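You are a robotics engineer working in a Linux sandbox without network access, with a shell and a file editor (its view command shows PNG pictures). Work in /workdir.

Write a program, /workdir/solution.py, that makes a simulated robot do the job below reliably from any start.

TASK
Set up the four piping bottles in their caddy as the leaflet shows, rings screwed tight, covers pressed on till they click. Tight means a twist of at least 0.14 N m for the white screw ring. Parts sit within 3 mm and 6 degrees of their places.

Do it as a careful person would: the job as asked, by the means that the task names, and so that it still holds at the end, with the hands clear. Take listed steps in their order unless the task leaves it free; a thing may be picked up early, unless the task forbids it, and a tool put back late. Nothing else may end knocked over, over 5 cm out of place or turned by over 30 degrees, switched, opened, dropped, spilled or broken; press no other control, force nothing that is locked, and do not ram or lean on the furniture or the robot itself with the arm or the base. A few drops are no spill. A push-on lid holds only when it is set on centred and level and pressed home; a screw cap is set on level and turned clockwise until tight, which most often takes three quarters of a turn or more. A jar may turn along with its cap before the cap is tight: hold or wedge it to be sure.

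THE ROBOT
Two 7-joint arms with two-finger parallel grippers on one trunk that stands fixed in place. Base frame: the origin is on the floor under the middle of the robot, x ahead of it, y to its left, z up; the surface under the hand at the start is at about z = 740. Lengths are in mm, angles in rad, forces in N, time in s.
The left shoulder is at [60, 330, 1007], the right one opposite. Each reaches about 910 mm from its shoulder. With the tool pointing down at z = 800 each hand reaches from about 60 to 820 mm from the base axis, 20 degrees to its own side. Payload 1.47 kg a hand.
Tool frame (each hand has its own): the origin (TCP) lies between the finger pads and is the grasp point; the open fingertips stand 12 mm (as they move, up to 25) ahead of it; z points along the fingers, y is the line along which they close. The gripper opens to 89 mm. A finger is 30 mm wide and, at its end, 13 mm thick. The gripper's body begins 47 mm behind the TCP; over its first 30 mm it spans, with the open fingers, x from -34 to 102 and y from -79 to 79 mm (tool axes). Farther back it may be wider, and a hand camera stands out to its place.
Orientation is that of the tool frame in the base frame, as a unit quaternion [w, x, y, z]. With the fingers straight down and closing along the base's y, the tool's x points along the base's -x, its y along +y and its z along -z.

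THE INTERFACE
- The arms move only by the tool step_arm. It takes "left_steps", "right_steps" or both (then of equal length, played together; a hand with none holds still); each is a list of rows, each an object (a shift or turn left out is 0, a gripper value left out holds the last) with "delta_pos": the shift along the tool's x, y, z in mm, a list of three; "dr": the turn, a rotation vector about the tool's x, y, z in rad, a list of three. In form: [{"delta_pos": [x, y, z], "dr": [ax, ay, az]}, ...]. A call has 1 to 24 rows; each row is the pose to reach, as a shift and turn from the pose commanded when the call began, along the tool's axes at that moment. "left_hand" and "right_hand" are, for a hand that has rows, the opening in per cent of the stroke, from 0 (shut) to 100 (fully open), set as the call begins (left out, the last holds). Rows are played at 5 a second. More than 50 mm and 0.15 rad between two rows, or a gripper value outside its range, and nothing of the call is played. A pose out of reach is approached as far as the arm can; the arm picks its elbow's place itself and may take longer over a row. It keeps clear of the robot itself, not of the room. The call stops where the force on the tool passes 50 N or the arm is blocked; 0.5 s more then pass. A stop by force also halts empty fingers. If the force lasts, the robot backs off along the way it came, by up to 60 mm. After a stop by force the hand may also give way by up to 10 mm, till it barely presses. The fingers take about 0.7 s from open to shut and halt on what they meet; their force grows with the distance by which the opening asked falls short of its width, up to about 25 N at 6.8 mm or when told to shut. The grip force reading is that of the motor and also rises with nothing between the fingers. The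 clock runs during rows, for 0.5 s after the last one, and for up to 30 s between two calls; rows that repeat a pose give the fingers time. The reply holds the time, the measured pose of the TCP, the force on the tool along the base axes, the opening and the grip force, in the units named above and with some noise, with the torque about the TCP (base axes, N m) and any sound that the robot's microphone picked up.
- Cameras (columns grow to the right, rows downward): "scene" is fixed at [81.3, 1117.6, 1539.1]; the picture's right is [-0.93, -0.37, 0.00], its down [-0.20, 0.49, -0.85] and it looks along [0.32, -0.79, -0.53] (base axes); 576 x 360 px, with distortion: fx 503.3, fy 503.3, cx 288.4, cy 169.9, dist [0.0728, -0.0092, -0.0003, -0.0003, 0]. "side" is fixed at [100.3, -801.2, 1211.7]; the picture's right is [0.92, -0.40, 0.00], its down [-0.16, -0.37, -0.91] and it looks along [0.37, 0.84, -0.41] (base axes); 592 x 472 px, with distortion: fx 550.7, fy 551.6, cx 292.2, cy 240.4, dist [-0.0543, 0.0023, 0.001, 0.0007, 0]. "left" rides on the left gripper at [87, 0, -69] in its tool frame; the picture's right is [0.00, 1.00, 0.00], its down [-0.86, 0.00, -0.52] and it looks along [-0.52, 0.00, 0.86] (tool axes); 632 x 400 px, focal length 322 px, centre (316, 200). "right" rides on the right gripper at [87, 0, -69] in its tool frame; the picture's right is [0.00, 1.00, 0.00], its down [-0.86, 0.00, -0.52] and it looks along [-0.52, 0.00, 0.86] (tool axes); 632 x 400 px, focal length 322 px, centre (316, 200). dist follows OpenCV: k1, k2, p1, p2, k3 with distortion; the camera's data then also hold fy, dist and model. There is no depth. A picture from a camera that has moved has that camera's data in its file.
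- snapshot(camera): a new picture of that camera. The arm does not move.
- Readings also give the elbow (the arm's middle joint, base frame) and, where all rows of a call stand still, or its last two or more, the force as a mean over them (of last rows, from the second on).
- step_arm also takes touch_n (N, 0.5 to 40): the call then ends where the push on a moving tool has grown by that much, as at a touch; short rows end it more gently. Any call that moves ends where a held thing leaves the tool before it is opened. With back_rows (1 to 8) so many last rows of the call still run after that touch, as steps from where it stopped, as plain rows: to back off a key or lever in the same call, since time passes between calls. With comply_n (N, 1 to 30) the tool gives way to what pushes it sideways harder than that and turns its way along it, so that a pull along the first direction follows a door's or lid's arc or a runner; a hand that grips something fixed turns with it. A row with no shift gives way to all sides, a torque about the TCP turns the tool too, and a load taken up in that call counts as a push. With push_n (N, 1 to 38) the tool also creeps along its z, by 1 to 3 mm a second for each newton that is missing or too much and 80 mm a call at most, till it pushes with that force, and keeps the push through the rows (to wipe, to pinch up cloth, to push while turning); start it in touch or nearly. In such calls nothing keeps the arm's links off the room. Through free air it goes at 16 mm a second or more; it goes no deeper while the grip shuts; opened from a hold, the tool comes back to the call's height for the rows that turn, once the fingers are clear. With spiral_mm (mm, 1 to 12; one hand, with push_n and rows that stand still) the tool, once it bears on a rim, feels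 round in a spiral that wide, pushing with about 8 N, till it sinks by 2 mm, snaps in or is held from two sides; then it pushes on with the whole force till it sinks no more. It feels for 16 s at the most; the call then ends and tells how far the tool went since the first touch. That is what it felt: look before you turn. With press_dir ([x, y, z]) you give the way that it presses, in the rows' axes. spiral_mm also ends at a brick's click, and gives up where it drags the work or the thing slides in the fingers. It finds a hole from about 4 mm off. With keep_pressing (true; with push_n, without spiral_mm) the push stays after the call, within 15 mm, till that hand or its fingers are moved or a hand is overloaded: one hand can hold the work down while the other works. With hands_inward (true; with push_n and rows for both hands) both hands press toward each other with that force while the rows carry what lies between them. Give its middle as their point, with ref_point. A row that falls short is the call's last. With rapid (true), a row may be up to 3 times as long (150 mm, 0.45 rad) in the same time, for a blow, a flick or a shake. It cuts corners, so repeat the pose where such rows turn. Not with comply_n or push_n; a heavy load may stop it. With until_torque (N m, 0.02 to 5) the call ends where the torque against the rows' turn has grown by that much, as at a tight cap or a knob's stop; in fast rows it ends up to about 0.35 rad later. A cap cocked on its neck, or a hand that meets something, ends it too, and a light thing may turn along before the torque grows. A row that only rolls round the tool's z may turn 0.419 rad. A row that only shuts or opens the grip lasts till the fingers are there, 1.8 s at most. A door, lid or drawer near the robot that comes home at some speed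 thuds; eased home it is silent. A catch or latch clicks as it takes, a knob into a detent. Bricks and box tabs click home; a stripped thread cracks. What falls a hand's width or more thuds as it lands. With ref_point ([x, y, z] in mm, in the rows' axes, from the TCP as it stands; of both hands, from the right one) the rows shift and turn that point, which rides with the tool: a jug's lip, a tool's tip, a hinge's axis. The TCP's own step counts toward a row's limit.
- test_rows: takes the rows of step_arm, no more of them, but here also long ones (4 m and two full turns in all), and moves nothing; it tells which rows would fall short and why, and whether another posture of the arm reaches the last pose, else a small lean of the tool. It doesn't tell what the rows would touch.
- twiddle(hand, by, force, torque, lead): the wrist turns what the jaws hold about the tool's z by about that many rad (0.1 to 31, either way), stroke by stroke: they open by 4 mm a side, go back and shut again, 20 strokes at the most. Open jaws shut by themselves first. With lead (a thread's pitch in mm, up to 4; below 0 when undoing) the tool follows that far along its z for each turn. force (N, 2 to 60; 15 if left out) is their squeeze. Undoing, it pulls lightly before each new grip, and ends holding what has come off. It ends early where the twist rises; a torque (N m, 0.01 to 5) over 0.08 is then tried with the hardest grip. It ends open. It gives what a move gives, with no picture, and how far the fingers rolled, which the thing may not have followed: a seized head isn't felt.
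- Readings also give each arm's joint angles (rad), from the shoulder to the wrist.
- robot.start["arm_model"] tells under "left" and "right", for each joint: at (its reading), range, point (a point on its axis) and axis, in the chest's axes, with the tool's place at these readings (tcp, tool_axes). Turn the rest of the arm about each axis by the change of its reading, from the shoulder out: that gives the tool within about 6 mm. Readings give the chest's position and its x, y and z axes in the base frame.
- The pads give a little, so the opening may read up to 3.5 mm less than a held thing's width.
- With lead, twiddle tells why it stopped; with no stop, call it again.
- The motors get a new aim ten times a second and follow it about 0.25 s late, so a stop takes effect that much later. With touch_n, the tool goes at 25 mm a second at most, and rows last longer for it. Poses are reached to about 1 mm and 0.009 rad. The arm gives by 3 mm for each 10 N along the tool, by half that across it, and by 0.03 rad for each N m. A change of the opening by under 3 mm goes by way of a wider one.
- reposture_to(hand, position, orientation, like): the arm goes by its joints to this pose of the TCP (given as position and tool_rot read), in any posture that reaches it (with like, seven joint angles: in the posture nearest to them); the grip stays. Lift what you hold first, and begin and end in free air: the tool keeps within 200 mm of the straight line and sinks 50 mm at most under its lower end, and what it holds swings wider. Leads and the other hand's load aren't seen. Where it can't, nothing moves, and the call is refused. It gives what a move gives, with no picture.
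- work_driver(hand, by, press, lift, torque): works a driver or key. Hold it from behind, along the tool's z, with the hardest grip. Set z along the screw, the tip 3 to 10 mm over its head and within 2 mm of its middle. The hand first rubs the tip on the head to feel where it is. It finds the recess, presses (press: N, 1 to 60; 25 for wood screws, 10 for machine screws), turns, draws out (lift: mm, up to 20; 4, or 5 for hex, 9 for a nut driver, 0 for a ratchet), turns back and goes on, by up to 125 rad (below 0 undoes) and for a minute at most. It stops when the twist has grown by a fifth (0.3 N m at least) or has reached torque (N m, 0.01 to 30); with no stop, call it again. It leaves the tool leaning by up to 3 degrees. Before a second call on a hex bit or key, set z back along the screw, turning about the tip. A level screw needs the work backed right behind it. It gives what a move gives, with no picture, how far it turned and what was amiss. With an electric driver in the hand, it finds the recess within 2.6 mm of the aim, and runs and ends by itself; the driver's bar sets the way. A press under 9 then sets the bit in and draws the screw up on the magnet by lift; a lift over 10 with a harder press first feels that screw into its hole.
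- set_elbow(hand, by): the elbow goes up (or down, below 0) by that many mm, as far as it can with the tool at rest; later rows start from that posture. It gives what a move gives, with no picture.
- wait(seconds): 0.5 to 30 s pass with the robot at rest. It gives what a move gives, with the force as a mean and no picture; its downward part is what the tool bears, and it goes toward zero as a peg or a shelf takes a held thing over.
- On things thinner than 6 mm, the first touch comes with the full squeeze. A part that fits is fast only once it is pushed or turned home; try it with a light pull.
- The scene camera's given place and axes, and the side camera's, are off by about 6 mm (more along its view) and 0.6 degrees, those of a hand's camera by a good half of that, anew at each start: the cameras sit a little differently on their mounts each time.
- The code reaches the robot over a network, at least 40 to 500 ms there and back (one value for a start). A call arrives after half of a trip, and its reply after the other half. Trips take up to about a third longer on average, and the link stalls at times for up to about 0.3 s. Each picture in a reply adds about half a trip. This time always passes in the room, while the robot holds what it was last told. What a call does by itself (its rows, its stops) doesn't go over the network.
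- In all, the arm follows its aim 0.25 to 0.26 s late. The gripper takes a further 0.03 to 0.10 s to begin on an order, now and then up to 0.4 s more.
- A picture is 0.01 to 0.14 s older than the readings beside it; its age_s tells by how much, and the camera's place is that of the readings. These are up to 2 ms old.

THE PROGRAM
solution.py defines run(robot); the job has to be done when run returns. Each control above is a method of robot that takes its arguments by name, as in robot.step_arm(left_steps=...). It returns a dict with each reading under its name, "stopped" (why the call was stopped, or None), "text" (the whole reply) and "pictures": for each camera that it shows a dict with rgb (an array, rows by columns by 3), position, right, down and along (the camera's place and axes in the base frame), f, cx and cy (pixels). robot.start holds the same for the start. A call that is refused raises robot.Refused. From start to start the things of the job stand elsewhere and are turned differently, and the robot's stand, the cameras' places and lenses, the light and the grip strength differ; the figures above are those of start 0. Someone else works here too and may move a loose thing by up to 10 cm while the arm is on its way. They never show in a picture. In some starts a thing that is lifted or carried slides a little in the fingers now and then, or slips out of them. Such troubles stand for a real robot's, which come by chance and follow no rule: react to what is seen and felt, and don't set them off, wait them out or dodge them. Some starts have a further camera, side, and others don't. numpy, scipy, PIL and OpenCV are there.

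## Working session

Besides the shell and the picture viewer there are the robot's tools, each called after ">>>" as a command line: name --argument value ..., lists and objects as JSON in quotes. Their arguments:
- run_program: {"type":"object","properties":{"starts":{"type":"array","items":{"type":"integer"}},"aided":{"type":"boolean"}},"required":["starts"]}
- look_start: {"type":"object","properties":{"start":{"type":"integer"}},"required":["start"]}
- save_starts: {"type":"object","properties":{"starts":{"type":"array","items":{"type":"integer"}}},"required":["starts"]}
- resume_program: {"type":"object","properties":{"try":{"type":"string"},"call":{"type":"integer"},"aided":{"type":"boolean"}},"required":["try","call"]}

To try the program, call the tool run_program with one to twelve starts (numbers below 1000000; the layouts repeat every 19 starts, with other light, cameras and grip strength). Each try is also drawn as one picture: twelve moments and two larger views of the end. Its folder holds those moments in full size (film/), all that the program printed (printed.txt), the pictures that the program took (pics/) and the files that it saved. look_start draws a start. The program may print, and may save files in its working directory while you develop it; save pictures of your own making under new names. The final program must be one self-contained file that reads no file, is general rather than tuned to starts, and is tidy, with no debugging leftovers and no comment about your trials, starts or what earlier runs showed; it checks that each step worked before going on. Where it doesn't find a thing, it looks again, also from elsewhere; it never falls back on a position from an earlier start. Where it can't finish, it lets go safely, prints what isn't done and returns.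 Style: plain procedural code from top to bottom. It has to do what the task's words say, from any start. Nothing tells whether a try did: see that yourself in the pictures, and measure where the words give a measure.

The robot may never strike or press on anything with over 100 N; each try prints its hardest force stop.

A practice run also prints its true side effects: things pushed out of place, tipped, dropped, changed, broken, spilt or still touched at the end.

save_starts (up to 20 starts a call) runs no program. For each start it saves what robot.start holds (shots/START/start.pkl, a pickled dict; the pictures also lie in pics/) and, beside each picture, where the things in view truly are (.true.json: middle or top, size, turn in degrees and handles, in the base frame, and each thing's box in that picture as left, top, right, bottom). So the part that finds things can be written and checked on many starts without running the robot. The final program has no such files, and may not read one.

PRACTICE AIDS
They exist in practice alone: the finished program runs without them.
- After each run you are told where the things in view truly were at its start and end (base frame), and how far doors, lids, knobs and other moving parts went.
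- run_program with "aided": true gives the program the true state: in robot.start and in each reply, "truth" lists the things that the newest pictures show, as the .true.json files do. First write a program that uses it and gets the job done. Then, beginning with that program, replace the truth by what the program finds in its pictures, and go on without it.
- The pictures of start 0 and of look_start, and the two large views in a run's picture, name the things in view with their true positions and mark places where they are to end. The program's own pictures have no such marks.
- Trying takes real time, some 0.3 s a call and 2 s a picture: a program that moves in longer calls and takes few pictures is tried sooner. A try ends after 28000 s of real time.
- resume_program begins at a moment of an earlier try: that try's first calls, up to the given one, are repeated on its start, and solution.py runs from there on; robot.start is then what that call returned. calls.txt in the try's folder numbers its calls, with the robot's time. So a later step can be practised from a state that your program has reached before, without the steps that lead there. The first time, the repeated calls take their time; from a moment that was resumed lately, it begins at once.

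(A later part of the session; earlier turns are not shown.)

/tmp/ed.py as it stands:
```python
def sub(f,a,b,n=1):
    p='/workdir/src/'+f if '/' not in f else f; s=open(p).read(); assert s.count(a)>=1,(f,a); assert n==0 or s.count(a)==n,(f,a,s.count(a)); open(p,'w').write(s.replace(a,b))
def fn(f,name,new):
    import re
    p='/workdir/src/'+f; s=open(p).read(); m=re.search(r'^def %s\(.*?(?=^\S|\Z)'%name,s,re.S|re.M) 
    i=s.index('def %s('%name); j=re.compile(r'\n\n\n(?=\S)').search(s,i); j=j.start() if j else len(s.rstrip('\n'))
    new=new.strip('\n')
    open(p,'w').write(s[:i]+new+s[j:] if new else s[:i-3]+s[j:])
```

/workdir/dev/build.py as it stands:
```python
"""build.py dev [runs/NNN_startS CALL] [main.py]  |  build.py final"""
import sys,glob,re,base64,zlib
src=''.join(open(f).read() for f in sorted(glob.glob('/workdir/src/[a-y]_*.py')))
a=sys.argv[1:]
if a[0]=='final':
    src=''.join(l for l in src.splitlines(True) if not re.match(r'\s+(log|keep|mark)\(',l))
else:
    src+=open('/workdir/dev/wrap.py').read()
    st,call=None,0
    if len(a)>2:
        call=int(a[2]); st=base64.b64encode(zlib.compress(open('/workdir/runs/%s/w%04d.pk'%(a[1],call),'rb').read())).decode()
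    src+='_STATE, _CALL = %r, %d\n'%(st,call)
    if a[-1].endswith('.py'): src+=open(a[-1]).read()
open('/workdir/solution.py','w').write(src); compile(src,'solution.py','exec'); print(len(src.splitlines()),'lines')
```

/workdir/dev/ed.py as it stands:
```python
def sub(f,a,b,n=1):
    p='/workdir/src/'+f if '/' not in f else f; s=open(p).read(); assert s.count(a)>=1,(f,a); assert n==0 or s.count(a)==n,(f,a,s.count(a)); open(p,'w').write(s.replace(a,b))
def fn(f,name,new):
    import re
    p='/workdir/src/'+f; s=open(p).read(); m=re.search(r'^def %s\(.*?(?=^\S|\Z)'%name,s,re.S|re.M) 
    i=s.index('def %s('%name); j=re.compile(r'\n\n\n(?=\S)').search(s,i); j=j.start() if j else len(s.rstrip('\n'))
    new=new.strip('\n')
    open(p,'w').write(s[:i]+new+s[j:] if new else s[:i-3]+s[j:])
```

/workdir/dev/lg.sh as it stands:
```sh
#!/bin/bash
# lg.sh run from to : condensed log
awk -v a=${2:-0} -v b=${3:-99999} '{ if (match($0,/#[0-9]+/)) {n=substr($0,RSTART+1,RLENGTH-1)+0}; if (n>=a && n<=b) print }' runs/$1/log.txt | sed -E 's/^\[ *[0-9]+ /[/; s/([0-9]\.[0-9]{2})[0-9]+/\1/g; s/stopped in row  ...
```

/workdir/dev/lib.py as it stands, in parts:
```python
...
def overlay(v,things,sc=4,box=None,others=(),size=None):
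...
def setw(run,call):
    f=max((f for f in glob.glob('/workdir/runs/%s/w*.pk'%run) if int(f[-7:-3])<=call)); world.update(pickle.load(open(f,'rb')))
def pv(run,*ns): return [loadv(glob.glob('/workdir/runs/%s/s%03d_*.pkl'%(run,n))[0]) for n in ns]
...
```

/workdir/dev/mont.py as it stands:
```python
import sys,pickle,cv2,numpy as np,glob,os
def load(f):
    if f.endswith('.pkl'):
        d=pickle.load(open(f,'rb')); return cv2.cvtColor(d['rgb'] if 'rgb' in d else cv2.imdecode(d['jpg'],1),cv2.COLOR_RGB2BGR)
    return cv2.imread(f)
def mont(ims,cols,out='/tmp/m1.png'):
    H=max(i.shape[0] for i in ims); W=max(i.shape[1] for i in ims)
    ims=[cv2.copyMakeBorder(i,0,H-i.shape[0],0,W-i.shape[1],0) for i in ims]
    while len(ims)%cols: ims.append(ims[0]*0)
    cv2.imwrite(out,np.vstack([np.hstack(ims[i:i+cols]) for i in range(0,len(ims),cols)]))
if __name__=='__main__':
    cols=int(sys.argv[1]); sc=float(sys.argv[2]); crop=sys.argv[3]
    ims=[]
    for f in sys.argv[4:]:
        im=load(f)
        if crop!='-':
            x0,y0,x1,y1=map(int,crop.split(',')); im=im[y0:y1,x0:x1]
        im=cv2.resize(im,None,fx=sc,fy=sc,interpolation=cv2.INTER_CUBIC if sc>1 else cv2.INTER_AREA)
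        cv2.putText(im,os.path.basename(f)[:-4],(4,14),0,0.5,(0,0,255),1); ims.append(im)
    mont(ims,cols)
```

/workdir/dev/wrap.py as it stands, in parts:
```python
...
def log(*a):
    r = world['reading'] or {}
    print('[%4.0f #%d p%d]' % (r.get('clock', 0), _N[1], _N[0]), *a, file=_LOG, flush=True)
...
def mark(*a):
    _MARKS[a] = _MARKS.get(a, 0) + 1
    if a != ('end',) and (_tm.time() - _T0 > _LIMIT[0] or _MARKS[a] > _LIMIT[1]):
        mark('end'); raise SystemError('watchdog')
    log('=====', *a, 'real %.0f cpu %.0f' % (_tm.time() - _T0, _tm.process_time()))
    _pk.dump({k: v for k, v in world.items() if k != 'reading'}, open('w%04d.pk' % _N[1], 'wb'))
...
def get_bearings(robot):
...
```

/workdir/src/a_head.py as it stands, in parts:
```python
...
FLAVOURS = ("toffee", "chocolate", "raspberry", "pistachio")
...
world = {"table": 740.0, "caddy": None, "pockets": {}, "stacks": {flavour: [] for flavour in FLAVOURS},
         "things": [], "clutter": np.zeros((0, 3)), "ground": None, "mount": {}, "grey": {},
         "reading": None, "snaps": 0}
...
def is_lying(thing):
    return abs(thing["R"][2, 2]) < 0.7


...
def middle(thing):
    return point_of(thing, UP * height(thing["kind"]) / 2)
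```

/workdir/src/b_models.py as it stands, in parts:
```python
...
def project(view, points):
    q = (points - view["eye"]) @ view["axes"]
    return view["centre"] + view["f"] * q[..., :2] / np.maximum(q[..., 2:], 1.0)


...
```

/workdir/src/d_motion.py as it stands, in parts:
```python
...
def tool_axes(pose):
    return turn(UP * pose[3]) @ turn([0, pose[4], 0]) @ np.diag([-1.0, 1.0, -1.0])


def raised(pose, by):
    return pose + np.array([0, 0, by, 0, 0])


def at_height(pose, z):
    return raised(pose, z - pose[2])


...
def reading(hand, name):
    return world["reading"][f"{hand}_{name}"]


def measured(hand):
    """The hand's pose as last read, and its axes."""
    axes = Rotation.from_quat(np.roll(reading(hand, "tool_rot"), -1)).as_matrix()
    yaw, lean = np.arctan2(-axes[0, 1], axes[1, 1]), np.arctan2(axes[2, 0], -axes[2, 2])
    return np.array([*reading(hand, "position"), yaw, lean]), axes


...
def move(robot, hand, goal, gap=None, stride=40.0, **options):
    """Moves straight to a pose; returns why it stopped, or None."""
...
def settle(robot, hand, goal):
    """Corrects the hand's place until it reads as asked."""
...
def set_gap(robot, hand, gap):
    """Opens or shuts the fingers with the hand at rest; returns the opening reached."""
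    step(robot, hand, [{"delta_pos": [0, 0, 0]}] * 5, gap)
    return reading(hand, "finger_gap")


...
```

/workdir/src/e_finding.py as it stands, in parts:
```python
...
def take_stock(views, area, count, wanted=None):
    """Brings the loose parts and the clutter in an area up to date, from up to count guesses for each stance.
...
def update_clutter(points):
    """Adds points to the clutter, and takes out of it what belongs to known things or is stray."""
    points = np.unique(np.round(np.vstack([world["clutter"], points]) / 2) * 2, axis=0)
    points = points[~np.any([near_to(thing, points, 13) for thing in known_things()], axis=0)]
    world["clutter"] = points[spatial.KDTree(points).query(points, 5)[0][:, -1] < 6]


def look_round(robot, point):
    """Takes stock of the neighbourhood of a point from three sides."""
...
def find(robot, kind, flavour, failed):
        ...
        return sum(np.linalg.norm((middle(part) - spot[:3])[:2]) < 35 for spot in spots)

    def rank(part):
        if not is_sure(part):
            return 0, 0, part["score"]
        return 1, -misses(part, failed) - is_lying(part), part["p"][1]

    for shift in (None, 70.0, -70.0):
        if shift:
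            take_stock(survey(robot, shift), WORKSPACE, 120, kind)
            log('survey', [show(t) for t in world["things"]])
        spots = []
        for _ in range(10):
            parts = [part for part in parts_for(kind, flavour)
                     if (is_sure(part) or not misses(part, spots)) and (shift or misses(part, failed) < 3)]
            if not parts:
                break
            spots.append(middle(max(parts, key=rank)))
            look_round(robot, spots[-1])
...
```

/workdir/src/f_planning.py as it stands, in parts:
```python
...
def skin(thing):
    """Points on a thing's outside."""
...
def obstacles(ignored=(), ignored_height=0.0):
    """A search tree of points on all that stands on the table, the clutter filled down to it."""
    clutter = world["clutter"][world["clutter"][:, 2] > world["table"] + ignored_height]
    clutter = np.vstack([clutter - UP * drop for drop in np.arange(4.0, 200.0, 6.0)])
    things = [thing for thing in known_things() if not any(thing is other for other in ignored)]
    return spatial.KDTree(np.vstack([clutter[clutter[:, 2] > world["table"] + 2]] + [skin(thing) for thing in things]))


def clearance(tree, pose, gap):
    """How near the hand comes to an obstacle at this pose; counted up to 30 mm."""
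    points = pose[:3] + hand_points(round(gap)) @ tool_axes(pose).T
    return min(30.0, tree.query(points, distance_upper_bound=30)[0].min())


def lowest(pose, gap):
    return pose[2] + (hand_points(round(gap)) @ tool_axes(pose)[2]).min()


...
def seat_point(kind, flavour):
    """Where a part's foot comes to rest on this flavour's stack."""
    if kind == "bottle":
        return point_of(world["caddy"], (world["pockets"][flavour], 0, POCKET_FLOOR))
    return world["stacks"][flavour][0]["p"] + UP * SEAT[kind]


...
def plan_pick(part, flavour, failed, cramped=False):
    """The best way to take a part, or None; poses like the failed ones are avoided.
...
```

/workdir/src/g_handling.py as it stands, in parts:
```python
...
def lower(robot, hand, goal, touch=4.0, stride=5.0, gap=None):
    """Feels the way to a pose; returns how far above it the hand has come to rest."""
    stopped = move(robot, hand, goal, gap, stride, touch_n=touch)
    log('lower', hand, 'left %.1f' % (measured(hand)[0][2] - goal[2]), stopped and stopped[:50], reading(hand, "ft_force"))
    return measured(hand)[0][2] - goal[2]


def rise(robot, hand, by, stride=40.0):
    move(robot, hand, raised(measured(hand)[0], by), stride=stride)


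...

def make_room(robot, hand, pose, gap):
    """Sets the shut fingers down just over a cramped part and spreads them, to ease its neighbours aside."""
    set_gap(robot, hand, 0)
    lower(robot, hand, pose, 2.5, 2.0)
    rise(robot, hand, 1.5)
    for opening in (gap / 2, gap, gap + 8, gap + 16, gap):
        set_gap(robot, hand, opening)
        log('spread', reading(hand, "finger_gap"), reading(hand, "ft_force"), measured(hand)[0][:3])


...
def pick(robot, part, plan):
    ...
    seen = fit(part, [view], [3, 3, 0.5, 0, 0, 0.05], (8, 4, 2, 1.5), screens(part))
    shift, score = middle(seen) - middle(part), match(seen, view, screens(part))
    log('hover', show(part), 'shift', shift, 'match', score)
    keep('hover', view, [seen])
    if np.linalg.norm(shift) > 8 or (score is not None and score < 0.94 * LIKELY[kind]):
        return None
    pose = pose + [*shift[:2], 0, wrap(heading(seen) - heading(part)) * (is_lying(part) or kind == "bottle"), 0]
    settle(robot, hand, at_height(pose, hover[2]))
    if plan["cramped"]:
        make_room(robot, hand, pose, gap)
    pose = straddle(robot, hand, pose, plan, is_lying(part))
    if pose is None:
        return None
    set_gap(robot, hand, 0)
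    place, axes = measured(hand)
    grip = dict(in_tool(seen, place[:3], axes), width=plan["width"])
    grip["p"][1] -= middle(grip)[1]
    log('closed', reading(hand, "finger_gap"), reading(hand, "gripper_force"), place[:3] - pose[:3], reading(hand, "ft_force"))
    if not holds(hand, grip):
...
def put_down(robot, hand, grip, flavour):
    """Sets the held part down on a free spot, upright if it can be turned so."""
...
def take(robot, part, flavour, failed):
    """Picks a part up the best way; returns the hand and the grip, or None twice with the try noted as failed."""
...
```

View /tmp/m1.png

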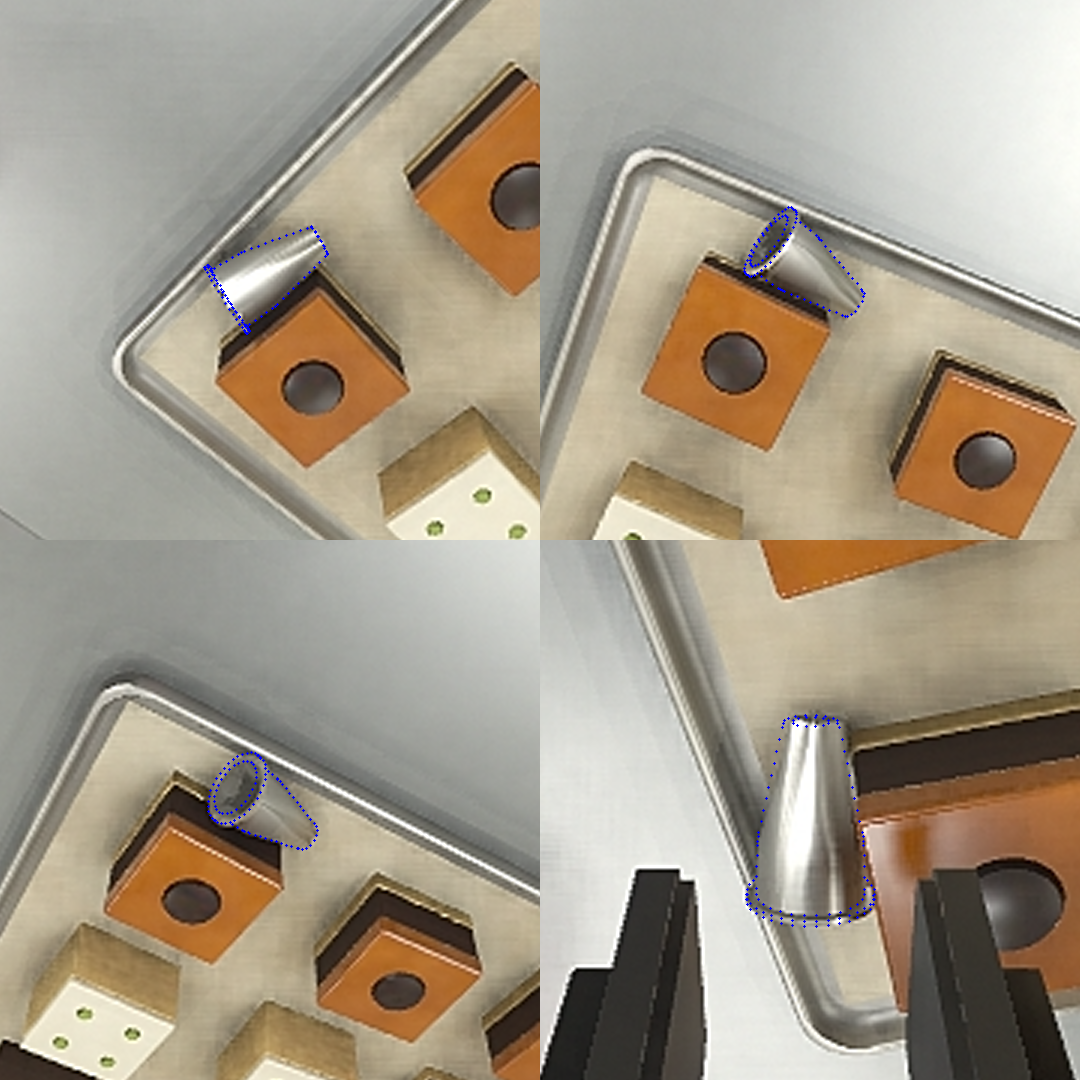

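```bash
cd /workdir; grep -c -E " plan .*True" runs/0{23,25,30,31}*/log.txt | grep -v ":0"; grep -E " plan None| sweep " runs/0{25,30,31}*/log.txt | cut -c1-150 | grep -v -E "start(120|109)"; cat > /tmp/t5.py <<'E'
exec(open('/workdir/dev/lib.py').read())
ims=[]
for run,call in (('031_start120',372),('031_start120',740)):
    setw(run,call)
    n=[t for t in world['things'] if is_lying(t) and t['score']>0.4 and t['p'][1]<-500][0]
    c=middle(n); P=world['clutter']; Q=P[(np.abs(P-c)[:,:2].max(1)<130)&(P[:,2]>785)]; print(len(Q),Q[:10]); P=P[np.abs(P-c)[:,:2].max(1)<70]
    print(plan_pick(n,'toffee',[]))
    im=np.full((560,560,3),255,np.uint8)
    for p in sorted(list(P),key=lambda p:p[2]):
        col=cv2.applyColorMap(np.uint8([[np.clip((p[2]-740)*4,0,255)]]),cv2.COLORMAP_JET)[0,0].tolist()
        cv2.circle(im,(int(280-4*(p[1]-c[1])),int(280-4*(p[0]-c[0]))),4,col,-1)
    for p in skin(n): cv2.circle(im,(int(280-4*(p[1]-c[1])),int(280-4*(p[0]-c[0]))),1,(0,0,0),-1)
    ims.append(im)
mont(ims,2)
E
python3 /tmp/t5.py
```

```text
runs/023_start78/log.txt:2
runs/023_start82/log.txt:7
runs/023_start84/log.txt:3
runs/025_start101/log.txt:4
runs/031_start120/log.txt:5
runs/025_start103/log.txt:[ 577 #287 p81] plan None
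runs/025_start103/log.txt:[ 577 #287 p81] sweep ('left', array([ 413.5, -162.7,  766.7,  450. ,    0. ]), array([-65.,   0.,   0.,   0.,   0.]))
runs/030_start114/log.txt:[ 199 #118 p44] plan None
runs/030_start114/log.txt:[ 199 #118 p44] sweep ('left', array([325. , 440.7, 769.5, 405. , -14.3]), array([ 46., -46.,   0.,   0.,   0.]))
runs/031_start122/log.txt:[ 564 #272 p78] plan None
runs/031_start122/log.txt:[ 564 #272 p78] sweep ('left', array([ 416.3, -171.8,  766.3,  435. ,    0. ]), array([-62.8,  16.8,   0. ,   0. ,   0. ]))
runs/031_start122/log.txt:[ 785 #364 p93] plan None
runs/031_start122/log.txt:[ 785 #364 p93] sweep ('left', array([ 410.7, -170.5,  766.6,  435. ,    0. ]), array([-62.8,  16.8,   0. ,   0. ,   0. ]))
runs/031_start122/log.txt:[ 853 #385 p96] plan None
runs/031_start122/log.txt:[ 853 #385 p96] sweep ('left', array([ 393.9, -166.2,  766.6,  435. ,    0. ]), array([-62.8,  16.8,   0. ,   0. ,   0. ]))
runs/031_start122/log.txt:[ 924 #408 p99] plan None
runs/031_start122/log.txt:[ 924 #408 p99] sweep ('left', array([ 377.3, -171.8,  766.8,  420. ,    0. ]), array([-56.3,  32.5,   0. ,   0. ,   0. ]))
runs/031_start122/log.txt:[ 984 #429 p102] plan None
runs/031_start122/log.txt:[ 984 #429 p102] sweep ('left', array([ 371.2, -168.6,  766.7,  420. ,    0. ]), array([-56.3,  32.5,   0. ,   0. ,   0. ]))
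0 []
{'cost': np.float64(109.98564792104796), 'hand': 'right', 'pose': array([ 372.67, -601.88,  771.95,    2.86,    0.  ]), 'width': 19.5, 'gap': 27.5, 'slack': np.float64(3.5970348453631686), 'cramped': True}
10 [[ 372. -638.  876.]
 [ 372. -636.  876.]
 [ 372. -634.  876.]
 [ 372. -632.  876.]
 [ 372. -630.  876.]
 [ 374. -636.  876.]
 [ 374. -634.  876.]
 [ 374. -632.  876.]
 [ 374. -630.  876.]
 [ 376. -634.  876.]]
None
```

```bash
cd /workdir; W=200 dev/lg.sh 031_start122 262 520 | grep -v -E "seat |survey" | cut -c1-170 | grep -v -E "^\[#(29|3[0-5])" | head -90; W=200 dev/lg.sh 025_start103 280 330 | cut -c1-170 | head -20
```

```text
[#262 p74] lower left left 4.1 TOUCH [-0.2, 0.1, 0.5]
[#265 p75] seated nozzle [ 0.1 -0.2 -0.2] 0.57
[#265 p75] ===== nozzle chocolate real 977 cpu 123
[#272 p78] round [ 381.1 -162.8 748.3] [cUra0.75(411,-280,760), nL0.54(382,-162,747)]
[#272 p78] plan None
[#272 p78] sweep (left, array([ 416.3, -171.8, 766.3, 435. , 0. ]), array([-62.8, 16.8, 0. , 0. , 0. ]))
[#278 p78] lower left left -0.6 None [0.3, 0.3, -0.5]
[#282 p78] lower left left 1.0 None [-1.1, -0.6, 1.6]
[#283 p78] lower left left 11.1 TOUCH [-1.1, -0.2, 1.5]
[#285 p78] swept [-18.4 5.6 0.3 -0. -0. ] TOUCH changed by as much as was asked; the commanded pose now lies on the rows line, as far along as the tool got
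[#287 p78] ===== nozzle chocolate real 1067 cpu 146
[#364 p93] round [ 363.2 -156.9 747.4] [nU0.26(367,-193,758), nL0.58(376,-161,747)]
[#364 p93] plan None
[#364 p93] sweep (left, array([ 410.7, -170.5, 766.6, 435. , 0. ]), array([-62.8, 16.8, 0. , 0. , 0. ]))
[#370 p93] lower left left 0.0 None [0.5, -0.1, 0.2]
[#372 p93] lower left left 0.7 None [-1.3, 1.2, 3.6]
[#373 p93] lower left left 10.7 TOUCH [-0.2, 0.1, -0.3]
[#375 p93] swept [-36.4 9.1 3.6 0. -0. ] TOUCH changed by as much as was asked; the commanded pose now lies on the rows line, as far along as the tool got
[#377 p93] ===== nozzle raspberry real 1354 cpu 190
[#385 p96] round [ 339.6 -152. 750.8] [nU0.27(366,-192,758), nL0.58(359,-157,747)]
[#385 p96] plan None
[#385 p96] sweep (left, array([ 393.9, -166.2, 766.6, 435. , 0. ]), array([-62.8, 16.8, 0. , 0. , 0. ]))
[#390 p96] lower left left -0.0 None [-0.4, 0.7, 0.4]
[#395 p96] lower left left 0.7 TOUCH [0.3, -0.3, 0.4]
[#396 p96] lower left left 10.7 TOUCH [-0.2, -0.8, -0.2]
[#398 p96] swept [-28.8 8.2 2.1 0. 0. ] TOUCH changed by as much as was asked; the commanded pose now lies on the rows line, as far along as the tool got
[#400 p96] ===== nozzle raspberry real 1461 cpu 214
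[#408 p99] round [ 330.3 -148.7 749.5] [nU0.28(366,-192,759), nL0.56(346,-154,748)]
[#408 p99] plan None
[#408 p99] sweep (left, array([ 377.3, -171.8, 766.8, 420. , 0. ]), array([-56.3, 32.5, 0. , 0. , 0. ]))
[#413 p99] lower left left 1.3 None [-0.3, -0.9, 0.3]
[#416 p99] lower left left 0.4 None [-1.0, 0.4, 0.3]
[#417 p99] lower left left 10.4 TOUCH [0.2, 0.7, 0.1]
[#419 p99] swept [-20.2 11.8 2.3 -0. 0. ] TOUCH changed by as much as was asked; the commanded pose now lies on the rows line, as far along as the tool got
[#421 p99] ===== nozzle raspberry real 1547 cpu 232
[#429 p102] round [ 325.9 -142. 749.9] [nU0.28(366,-191,760), nL0.56(340,-151,747)]
[#429 p102] plan None
[#429 p102] sweep (left, array([ 371.2, -168.6, 766.7, 420. , 0. ]), array([-56.3, 32.5, 0. , 0. , 0. ]))
[#434 p102] lower left left 0.1 None [0.6, -0.2, -0.2]
[#435 p102] lower left left 0.4 TOUCH [0.0, 0.4, 0.2]
[#436 p102] lower left left 10.3 TOUCH [0.2, 0.2, 0.3]
[#438 p102] swept [-22.8 12.8 2.6 0. 0. ] TOUCH changed by as much as was asked; the commanded pose now lies on the rows line, as far along as the tool got
[#440 p102] ===== nozzle raspberry real 1640 cpu 255
[#448 p105] round [ 317.2 -137.8 750.1] [nU0.28(367,-193,757), nL0.57(330,-146,748)]
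[#448 p105] plan (left, array([ 334.6, -148.7, 769.7, 147.8, -13.8]), 27.5, 19.5, False, room 2.8)
[#454 p105] lower left left 0.6 None [-0.4, 0.0, -1.2]
[#455 p106] hover nL0.57(330,-146,748) shift [ 0.5 0.8 -0. ] match 0.72
[#457 p106] lower left left -0.1 None [0.0, -1.0, -0.8]
[#458 p106] lower left left 4.2 TOUCH [-0.5, -0.7, 0.7]
[#460 p106] closed 18.6 21.7 [ 0.1 -0.2 -0.3] [-0.2, -0.3, 0.8]
[#463 p107] grip 0.55 [-17. 0. 21.8] was [-16.2 0.1 22. ] axis [99.9 -1. 3.2] was [99.9 -0.6 -5. ]
[#463 p107] put down [538. 65.3 772.7 49.2 67. ] [-0.5 1.4 1. 1.3 -0. 1.4 -2. ]
[#468 p107] lower left left -1.4 None [-1.0, 0.0, 0.2]
[#469 p107] lower left left 6.5 TOUCH [0.0, -0.5, 1.3]
[#469 p107] down [-0.51, 1.45, 1.08, 1.32, -0.11, 1.38, -1.96]
[#472 p107] ===== nozzle raspberry real 1749 cpu 266
[#483 p110] round [525.9 50.2 755.9] [cUto0.75(572,-27,755), nU0.46(533,59,755)]
[#483 p110] plan (right, array([533.3, 58.8, 769.3, 300. , 0. ]), 43.5, 19.5, False, room 29.0)
[#489 p110] lower right left 0.4 None [-0.7, -0.8, -0.5]
[#490 p111] hover nU0.46(533,59,755) shift [-0.2 -0.6 0.1] match 0.56
[#494 p111] lower right left -0.1 None [0.3, -1.1, -0.2]
[#496 p111] closed 18.8 21.8 [-0.4 0.1 0. ] [-0.1, -0.7, 0.0]
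[#501 p112] lower right left 0.3 None [-0.1, -0.5, 0.1]
[#502 p113] grip 0.52 [-0.2 -0.7 29.7] was [-0.2 0. 30. ] axis [ 0.8 -0.6 -100. ] was [ -0.1 -0.2 -100. ]
[#505 p113] lower right left 5.1 TOUCH [-0.4, 0.6, 0.2]
[#508 p114] seated nozzle [ 0.2 0.3 -0.1] 0.58
[#508 p114] ===== nozzle pistachio real 1847 cpu 279
[#515 p117] round [ 589.1 -502.2 746.4] [cUch0.73(539,-429,756), nL0.31(587,-502,747)]
[#519 p119] round [ 810.6 -101.7 758.5] [nU0.30(775,-24,756), nU0.26(751,-133,755), nL0.29(724,-31,747), nL0.26(728,-176,748)]
[#280 p78] seated nozzle [-0. 0.5 -1.7] 0.63
[#280 p78] ===== nozzle raspberry real 1114 cpu 110
[#287 p81] round [ 380.6 -162.8 747.3] [cUra0.76(410,-280,760), nL0.60(380,-163,748)]
[#287 p81] plan None
[#287 p81] sweep (left, array([ 413.5, -162.7, 766.7, 450. , 0. ]), array([-65., 0., 0., 0., 0.]))
[#293 p81] lower left left 0.6 None [0.8, 0.0, -0.1]
[#295 p81] lower left left 0.3 None [-0.1, 0.5, 0.0]
[#296 p81] lower left left 3.8 TOUCH [0.1, 0.2, -0.4]
[#298 p81] swept [-64.6 0.7 0.3 0. 0. ] None
[#300 p81] ===== nozzle raspberry real 1202 cpu 131
[#308 p84] round [ 315.9 -162. 747.8] [nU0.29(366,-192,758), nL0.53(329,-159,747)]
[#308 p84] plan (left, array([ 329.9, -164.5, 768.7, 102.3, -13.8]), 43.5, 19.5, False, room 10.5)
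[#314 p84] lower left left -0.4 None [0.6, -0.1, 1.0]
[#315 p85] hover nL0.53(329,-159,747) shift [0.3 2.1 0.1] match 0.56
[#318 p85] lower left left -0.8 None [-0.6, -0.1, -0.6]
[#319 p85] lower left left 4.1 TOUCH [-0.2, 0.3, 0.6]
[#321 p85] closed 21.4 27.9 [-0.4 -0.3 0.1] [-0.5, -0.8, 0.4]
[#324 p86] grip 0.60 [-14.6 0.3 22.4] was [-15.8 0.1 23.8] axis [100. -2.3 -1.7] was [99.9 -0.4 -5. ]
[#324 p86] put down [538.6 65.8 770.3 49.2 67. ] [-0.5 1.4 1. 1.3 -0. 1.4 -2. ]
[#330 p86] lower left left -3.0 None [0.4, 0.4, 0.1]
```

```bash
cd /workdir; grep -E "^#(28[2-6]|37[2-6]|39[5-9]) " runs/031_start122/moves.txt | cut -c1-200; cat > /tmp/t6.py <<'E'
exec(open('/workdir/dev/lib.py').read())
setw('031_start122',287)
ims=[]
for ns,c in (((76,77,78),(381,-163,748)),((94,95,96),(359,-157,747))):
  for v in pv('031_start122',*ns):
    q=project(v,np.array(c,float)).astype(int)
    ims.append(overlay(v,[],box=(q[0]-110,q[1]-110,220,220),size=440))
mont(ims,3)
E
python3 /tmp/t6.py
```

```text
#282 p78 [  612] step_arm left [ 415.3 -172.1  771.3] F [-1.1, -0.6, 1.6] gap 0.0 {'touch_n': 3.0} []
#283 p78 [  614] step_arm left [ 415.4 -171.8  771.4] F [-1.1, -0.2, 1.5] gap 0.0 {'touch_n': 2.5} ['stopped in row 2 (left hand): the force on the tool changed by as much']
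#284 p78 [  615] step_arm left [ 415.  -172.2  773.7] F [0.0, 0.2, 0.0] gap 0.0 {} []
#285 p78 [  617] step_arm left [ 396.6 -166.6  774. ] F [-0.1, 0.9, 2.5] gap 0.0 {'touch_n': 8} ['stopped in row 9 (left hand): the force on the tool changed by as much']
#286 p78 [  619] step_arm left [ 402.  -168.4  775. ] F [-0.5, -0.1, -0.1] gap 0.0 {} []
#372 p93 [  831] step_arm left [ 411.4 -170.7  771.3] F [-1.3, 1.2, 3.6] gap 0.1 {'touch_n': 3.0} []
#373 p93 [  832] step_arm left [ 411.4 -170.7  771.3] F [-0.2, 0.1, -0.3] gap 0.1 {'touch_n': 2.5} ['stopped in row 3 (left hand): the force on the tool changed by as much']
#374 p93 [  833] step_arm left [ 411.9 -171.   772.6] F [0.0, -0.4, 0.2] gap 0.1 {} []
#375 p93 [  837] step_arm left [ 375.5 -161.9  776.2] F [-1.1, 0.1, -0.3] gap 0.1 {'touch_n': 8} ['stopped in row 15 (left hand): the force on the tool changed by as muc']
#376 p93 [  838] step_arm left [ 382.5 -164.1  779.2] F [-0.4, 0.6, 0.7] gap 0.1 {} []
#395 p96 [  901] step_arm left [ 393.3 -165.9  771.3] F [0.3, -0.3, 0.4] gap 0.1 {'touch_n': 3.0} ['stopped in row 17 (left hand): the force on the tool changed by as muc']
#396 p96 [  903] step_arm left [ 393.3 -165.9  771.3] F [-0.2, -0.8, -0.2] gap 0.1 {'touch_n': 2.5} ['stopped in row 3 (left hand): the force on the tool changed by as much']
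#397 p96 [  904] step_arm left [ 393.3 -166.   773.3] F [0.5, 0.1, -0.5] gap 0.1 {} []
#398 p96 [  907] step_arm left [ 364.5 -157.8  775.4] F [-0.6, 0.0, -0.1] gap 0.1 {'touch_n': 8} ['stopped in row 13 (left hand): the force on the tool changed by as muc']
#399 p96 [  909] step_arm left [ 371.5 -159.1  778.2] F [-0.3, 1.6, 0.8] gap 0.1 {} []
```

View /tmp/m1.png

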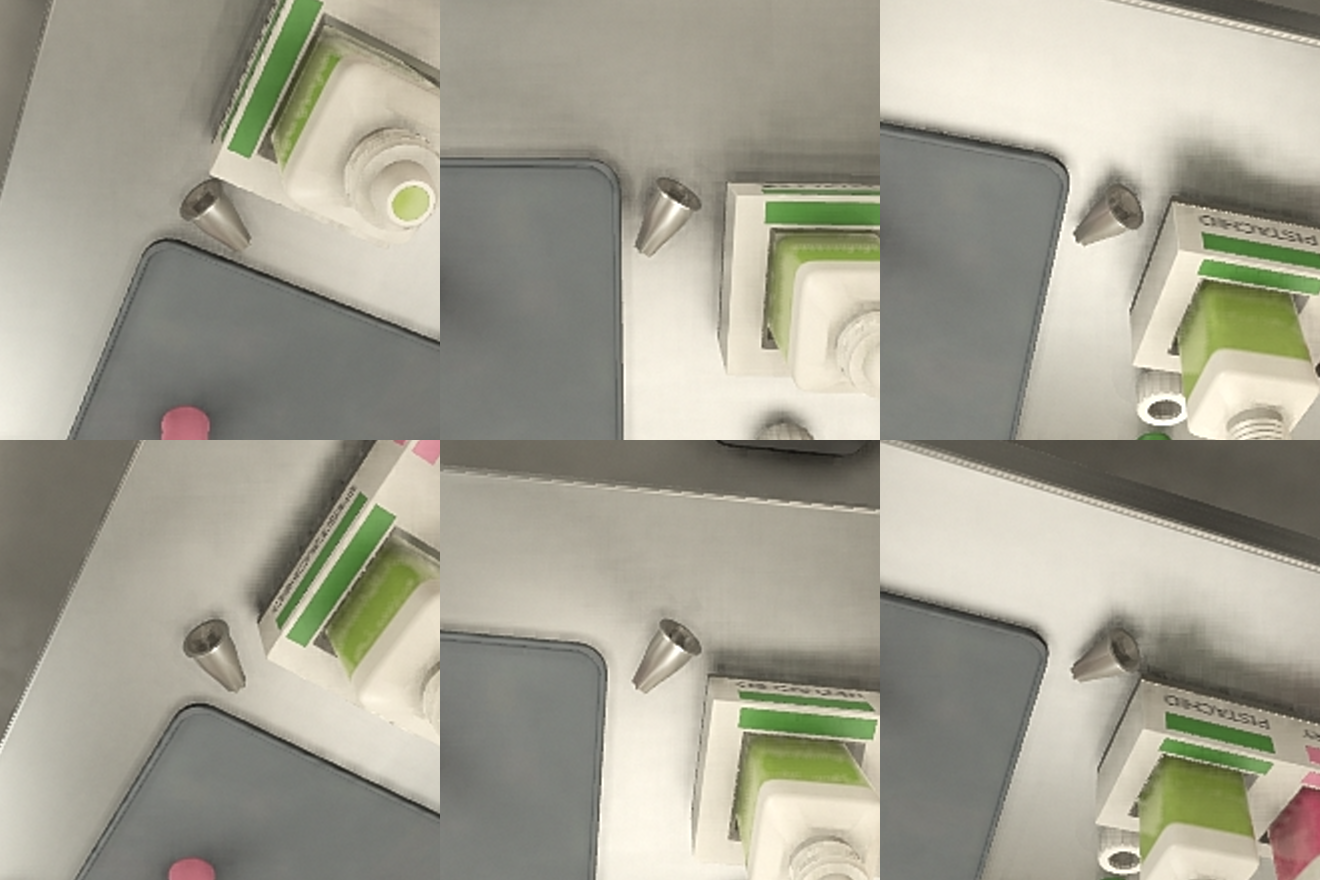

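```bash
cd /workdir; cat > /tmp/e3.py <<'E'
exec(open('/workdir/dev/ed.py').read())
fn('g_handling.py','make_room','''def make_room(robot, hand, part, pose, gap):
    """Feels the shut fingers down to just over a cramped part and spreads them, to ease its neighbours aside."""
    over = raised(pose, skin(part)[:, 2].max() + 1 - lowest(pose, 0))
    tree, across = obstacles([part]), np.append(tool_axes(pose)[:, 1], [0, 0])
    away = max((across, -across), key=lambda way: clearance(tree, over + 10 * way, 0))
    set_gap(robot, hand, 0)
    for aside in (6, 11, 0, 16, -6):
        settle(robot, hand, raised(over + aside * away, 22))
        if lower(robot, hand, over + aside * away, 2.5, 2.0) < 4:
            move(robot, hand, at_height(over, measured(hand)[0][2]), stride=2, touch_n=8)
            for opening in (gap / 2, gap, gap + 8, gap + 16, gap):
                set_gap(robot, hand, opening)
                log('spread', reading(hand, "finger_gap"), reading(hand, "ft_force"), measured(hand)[0][:3])
            return True
        rise(robot, hand, 12)
    return False
''')
sub('g_handling.py','''    if plan["cramped"]:
        make_room(robot, hand, pose, gap)
''','''    if plan["cramped"] and not make_room(robot, hand, seen, pose, gap):
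        return None
''')
sub('g_handling.py','''tree, across = obstacles([part]), np''','''tree, across = obstacles(world["things"]), np''')
sub('e_finding.py','''        if shift:
            take_stock(''','''        if shift:
            world["clutter"] = np.zeros((0, 3))
            take_stock(''')
E
python3 /tmp/e3.py; cat > dev/main_l6.py <<'E'

def _MAIN(robot):
    world["reading"] = robot.start
    get_bearings(robot)
    spot = np.array([371, -602, 752.0])
    for flavour in FLAVOURS:
        world["stacks"][flavour] = [{"kind": "bottle", "flavour": flavour, "p": seat_point("bottle", flavour), "R": world["caddy"]["R"], "sunk": 40, "fast": True}]
    failed = []
    for k in range(4):
        mark('try', k)
        look_round(robot, spot)
        part = max((t for t in world["things"] if t["kind"] == "nozzle" and np.linalg.norm(middle(t) - spot) < 40), key=lambda t: t["score"])
        part["score"] = max(part["score"], 0.4); update_clutter(np.zeros((0, 3)))
        hand, grip = take(robot, part, "toffee", failed)
        if hand:
            put_down(robot, hand, dict(grip, width=reading(hand, "finger_gap")), "toffee")
            look_round(robot, spot)
            print('GOT IT', k)
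            break
E
python3 dev/build.py dev dev/main_l6.py
```

```text
1750 lines
```

>>> run_program --starts '[25,63,82,101,120]'

```text
start 25: the program ran to its end; ended at 249 s after 132 calls; force stops 0; side effects: none; picture: runs/032_start25/film.png
truly, at the start (base frame, mm): bottle caddy middle [364.0, 64.0, 761.0], turned 121.0 degrees; toffee bottle middle [420.0, -141.0, 798.0], turned -133.0 degrees; steel star nozzle middle [619.0, -448.0, 756.0], turned -63.0 degrees; chocolate bottle middle [546.0, -4.0, 798.0], turned 59.0 degrees; steel star nozzle middle [371.0, -602.0, 753.0], turned 49.0 degrees; raspberry bottle middle [520.0, -176.0, 798.0], turned -40.0 degrees; steel star nozzle middle [565.0, -106.0, 756.0], turned -162.0 degrees; pistachio bottle middle [521.0, 145.0, 798.0], turned -111.0 degrees; steel star nozzle middle [425.0, -202.0, 756.0], turned 80.0 degrees; white screw ring middle [341.0, -409.0, 753.0], turned -105.0 degrees; orange tip cover middle [614.0, -321.0, 757.0], turned 18.0 degrees; white screw ring middle [262.0, -143.0, 749.0], turned -9.0 degrees; brown tip cover middle [622.0, -167.0, 757.0], turned 131.0 degrees; white screw ring middle [279.0, -334.0, 749.0], turned 56.0 degrees; pink tip cover middle [318.0, -507.0, 757.0], turned 37.0 degrees; white screw ring middle [298.0, -224.0, 749.0], turned 50.0 degrees
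truly, at the end (base frame, mm): bottle caddy middle [364.0, 64.0, 761.0], turned 121.0 degrees; toffee bottle middle [420.0, -141.0, 798.0], turned -133.0 degrees; steel star nozzle middle [619.0, -448.0, 756.0], turned -63.0 degrees; chocolate bottle middle [546.0, -4.0, 798.0], turned 59.0 degrees; steel star nozzle middle [435.0, -343.0, 752.0], turned -162.0 degrees; raspberry bottle middle [520.0, -176.0, 798.0], turned -40.0 degrees; steel star nozzle middle [565.0, -106.0, 756.0], turned -162.0 degrees; pistachio bottle middle [521.0, 145.0, 798.0], turned -111.0 degrees; steel star nozzle middle [425.0, -202.0, 756.0], turned 80.0 degrees; white screw ring middle [341.0, -409.0, 753.0], turned -105.0 degrees; orange tip cover middle [614.0, -321.0, 757.0], turned 18.0 degrees; white screw ring middle [262.0, -143.0, 749.0], turned -9.0 degrees; brown tip cover middle [622.0, -167.0, 757.0], turned 131.0 degrees; white screw ring middle [279.0, -334.0, 749.0], turned 56.0 degrees; pink tip cover middle [318.0, -507.0, 757.0], turned 37.0 degrees; white screw ring middle [298.0, -224.0, 749.0], turned 50.0 degrees
GOT IT 0

start 63: the program ran to its end; ended at 253 s after 133 calls; force stops 0; side effects: none; picture: runs/032_start63/film.png
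truly, at the start (base frame, mm): bottle caddy middle [364.0, 64.0, 761.0], turned 121.0 degrees; toffee bottle middle [420.0, -141.0, 798.0], turned -133.0 degrees; steel star nozzle middle [619.0, -448.0, 756.0], turned -63.0 degrees; chocolate bottle middle [546.0, -4.0, 798.0], turned 59.0 degrees; steel star nozzle middle [371.0, -602.0, 753.0], turned 49.0 degrees; raspberry bottle middle [520.0, -176.0, 798.0], turned -40.0 degrees; steel star nozzle middle [565.0, -106.0, 756.0], turned -162.0 degrees; pistachio bottle middle [521.0, 145.0, 798.0], turned -111.0 degrees; steel star nozzle middle [425.0, -202.0, 756.0], turned 80.0 degrees; white screw ring middle [341.0, -409.0, 753.0], turned -105.0 degrees; orange tip cover middle [614.0, -321.0, 757.0], turned 18.0 degrees; white screw ring middle [262.0, -143.0, 749.0], turned -9.0 degrees; brown tip cover middle [622.0, -167.0, 757.0], turned 131.0 degrees; white screw ring middle [279.0, -334.0, 749.0], turned 56.0 degrees; pink tip cover middle [318.0, -507.0, 757.0], turned 37.0 degrees; white screw ring middle [298.0, -224.0, 749.0], turned 50.0 degrees
truly, at the end (base frame, mm): bottle caddy middle [364.0, 64.0, 761.0], turned 121.0 degrees; toffee bottle middle [420.0, -141.0, 798.0], turned -133.0 degrees; steel star nozzle middle [619.0, -448.0, 756.0], turned -63.0 degrees; chocolate bottle middle [546.0, -4.0, 798.0], turned 59.0 degrees; raspberry bottle middle [520.0, -176.0, 798.0], turned -40.0 degrees; steel star nozzle middle [565.0, -106.0, 756.0], turned -162.0 degrees; pistachio bottle middle [521.0, 145.0, 798.0], turned -111.0 degrees; steel star nozzle middle [425.0, -202.0, 756.0], turned 80.0 degrees; white screw ring middle [341.0, -409.0, 753.0], turned -105.0 degrees;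 orange tip cover middle [614.0, -321.0, 757.0], turned 18.0 degrees; white screw ring middle [262.0, -143.0, 749.0], turned -9.0 degrees; brown tip cover middle [622.0, -167.0, 757.0], turned 131.0 degrees; white screw ring middle [279.0, -334.0, 749.0], turned 56.0 degrees; pink tip cover middle [318.0, -507.0, 757.0], turned 37.0 degrees; white screw ring middle [298.0, -224.0, 749.0], turned 50.0 degrees; green tip cover middle [517.0, -519.0, 757.0], turned 51.0 degrees
GOT IT 0

start 82: the program ran to its end; ended at 252 s after 132 calls; force stops 0; side effects: none; picture: runs/032_start82/film.png
truly, at the start (base frame, mm): bottle caddy middle [364.0, 64.0, 761.0], turned 121.0 degrees; toffee bottle middle [420.0, -141.0, 798.0], turned -133.0 degrees; steel star nozzle middle [619.0, -448.0, 756.0], turned -63.0 degrees; chocolate bottle middle [546.0, -4.0, 798.0], turned 59.0 degrees; steel star nozzle middle [371.0, -602.0, 753.0], turned 49.0 degrees; raspberry bottle middle [520.0, -176.0, 798.0], turned -40.0 degrees; steel star nozzle middle [565.0, -106.0, 756.0], turned -162.0 degrees; pistachio bottle middle [521.0, 145.0, 798.0], turned -111.0 degrees; steel star nozzle middle [425.0, -202.0, 756.0], turned 80.0 degrees; white screw ring middle [341.0, -409.0, 753.0], turned -105.0 degrees; orange tip cover middle [614.0, -321.0, 757.0], turned 18.0 degrees; white screw ring middle [262.0, -143.0, 749.0], turned -9.0 degrees; brown tip cover middle [622.0, -167.0, 757.0], turned 131.0 degrees; white screw ring middle [279.0, -334.0, 749.0], turned 56.0 degrees; pink tip cover middle [318.0, -507.0, 757.0], turned 37.0 degrees; white screw ring middle [298.0, -224.0, 749.0], turned 50.0 degrees
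truly, at the end (base frame, mm): bottle caddy middle [364.0, 64.0, 761.0], turned 121.0 degrees; toffee bottle middle [420.0, -141.0, 798.0], turned -133.0 degrees; steel star nozzle middle [619.0, -448.0, 756.0], turned -63.0 degrees; chocolate bottle middle [546.0, -4.0, 798.0], turned 59.0 degrees; steel star nozzle middle [449.0, -324.0, 752.0], turned 178.0 degrees; raspberry bottle middle [520.0, -176.0, 798.0], turned -40.0 degrees; steel star nozzle middle [565.0, -106.0, 756.0], turned -162.0 degrees; pistachio bottle middle [521.0, 145.0, 798.0], turned -111.0 degrees; steel star nozzle middle [425.0, -202.0, 756.0], turned 80.0 degrees; white screw ring middle [341.0, -409.0, 753.0], turned -105.0 degrees; orange tip cover middle [614.0, -321.0, 757.0], turned 18.0 degrees; white screw ring middle [262.0, -143.0, 749.0], turned -9.0 degrees; brown tip cover middle [622.0, -167.0, 757.0], turned 131.0 degrees; white screw ring middle [279.0, -334.0, 749.0], turned 56.0 degrees; pink tip cover middle [318.0, -507.0, 757.0], turned 37.0 degrees; white screw ring middle [298.0, -224.0, 749.0], turned 50.0 degrees
GOT IT 0

start 101: the program ran to its end; ended at 250 s after 133 calls; force stops 0; side effects: none; picture: runs/032_start101/film.png
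truly, at the start (base frame, mm): bottle caddy middle [364.0, 64.0, 761.0], turned 121.0 degrees; toffee bottle middle [420.0, -141.0, 798.0], turned -133.0 degrees; steel star nozzle middle [619.0, -448.0, 756.0], turned -63.0 degrees; chocolate bottle middle [546.0, -4.0, 798.0], turned 59.0 degrees; steel star nozzle middle [371.0, -602.0, 753.0], turned 49.0 degrees; raspberry bottle middle [520.0, -176.0, 798.0], turned -40.0 degrees; steel star nozzle middle [565.0, -106.0, 756.0], turned -162.0 degrees; pistachio bottle middle [521.0, 145.0, 798.0], turned -111.0 degrees; steel star nozzle middle [425.0, -202.0, 756.0], turned 80.0 degrees; white screw ring middle [341.0, -409.0, 753.0], turned -105.0 degrees; orange tip cover middle [614.0, -321.0, 757.0], turned 18.0 degrees; white screw ring middle [262.0, -143.0, 749.0], turned -9.0 degrees; brown tip cover middle [622.0, -167.0, 757.0], turned 131.0 degrees; white screw ring middle [279.0, -334.0, 749.0], turned 56.0 degrees; pink tip cover middle [318.0, -507.0, 757.0], turned 37.0 degrees; white screw ring middle [298.0, -224.0, 749.0], turned 50.0 degrees
truly, at the end (base frame, mm): bottle caddy middle [364.0, 64.0, 761.0], turned 121.0 degrees; toffee bottle middle [420.0, -141.0, 798.0], turned -133.0 degrees; steel star nozzle middle [619.0, -448.0, 756.0], turned -63.0 degrees; chocolate bottle middle [546.0, -4.0, 798.0], turned 59.0 degrees; steel star nozzle middle [435.0, -342.0, 752.0], turned -158.0 degrees; raspberry bottle middle [520.0, -176.0, 798.0], turned -40.0 degrees; steel star nozzle middle [565.0, -106.0, 756.0], turned -162.0 degrees; pistachio bottle middle [521.0, 145.0, 798.0], turned -111.0 degrees; steel star nozzle middle [425.0, -202.0, 756.0], turned 80.0 degrees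; white screw ring middle [341.0, -409.0, 753.0], turned -105.0 degrees; orange tip cover middle [614.0, -321.0, 757.0], turned 18.0 degrees; white screw ring middle [262.0, -143.0, 749.0], turned -9.0 degrees; brown tip cover middle [622.0, -167.0, 757.0], turned 131.0 degrees; white screw ring middle [279.0, -334.0, 749.0], turned 56.0 degrees; pink tip cover middle [318.0, -507.0, 757.0], turned 37.0 degrees; white screw ring middle [298.0, -224.0, 749.0], turned 50.0 degrees
GOT IT 0

start 120: the program ran to its end; ended at 240 s after 132 calls; force stops 0; side effects: none; picture: runs/032_start120/film.png
truly, at the start (base frame, mm): bottle caddy middle [364.0, 64.0, 761.0], turned 121.0 degrees; toffee bottle middle [420.0, -141.0, 798.0], turned -133.0 degrees; steel star nozzle middle [619.0, -448.0, 756.0], turned -63.0 degrees; chocolate bottle middle [546.0, -4.0, 798.0], turned 59.0 degrees; steel star nozzle middle [371.0, -602.0, 753.0], turned 49.0 degrees; raspberry bottle middle [520.0, -176.0, 798.0], turned -40.0 degrees; steel star nozzle middle [565.0, -106.0, 756.0], turned -162.0 degrees; pistachio bottle middle [521.0, 145.0, 798.0], turned -111.0 degrees; steel star nozzle middle [425.0, -202.0, 756.0], turned 80.0 degrees; white screw ring middle [341.0, -409.0, 753.0], turned -105.0 degrees; orange tip cover middle [614.0, -321.0, 757.0], turned 18.0 degrees; white screw ring middle [262.0, -143.0, 749.0], turned -9.0 degrees; brown tip cover middle [622.0, -167.0, 757.0], turned 131.0 degrees; white screw ring middle [279.0, -334.0, 749.0], turned 56.0 degrees; pink tip cover middle [318.0, -507.0, 757.0], turned 37.0 degrees; white screw ring middle [298.0, -224.0, 749.0], turned 50.0 degrees
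truly, at the end (base frame, mm): bottle caddy middle [364.0, 64.0, 761.0], turned 121.0 degrees; toffee bottle middle [420.0, -141.0, 798.0], turned -133.0 degrees; steel star nozzle middle [619.0, -448.0, 756.0], turned -63.0 degrees; chocolate bottle middle [546.0, -4.0, 798.0], turned 59.0 degrees; steel star nozzle middle [436.0, -344.0, 752.0], turned -157.0 degrees; raspberry bottle middle [520.0, -176.0, 798.0], turned -40.0 degrees; steel star nozzle middle [565.0, -106.0, 756.0], turned -162.0 degrees; pistachio bottle middle [521.0, 145.0, 798.0], turned -111.0 degrees; steel star nozzle middle [425.0, -202.0, 756.0], turned 80.0 degrees; white screw ring middle [341.0, -409.0, 753.0], turned -105.0 degrees; orange tip cover middle [614.0, -321.0, 757.0], turned 18.0 degrees; white screw ring middle [262.0, -143.0, 749.0], turned -9.0 degrees; brown tip cover middle [622.0, -167.0, 757.0], turned 131.0 degrees; white screw ring middle [279.0, -334.0, 749.0], turned 56.0 degrees; pink tip cover middle [318.0, -507.0, 757.0], turned 37.0 degrees; white screw ring middle [298.0, -224.0, 749.0], turned 50.0 degrees
GOT IT 0
```

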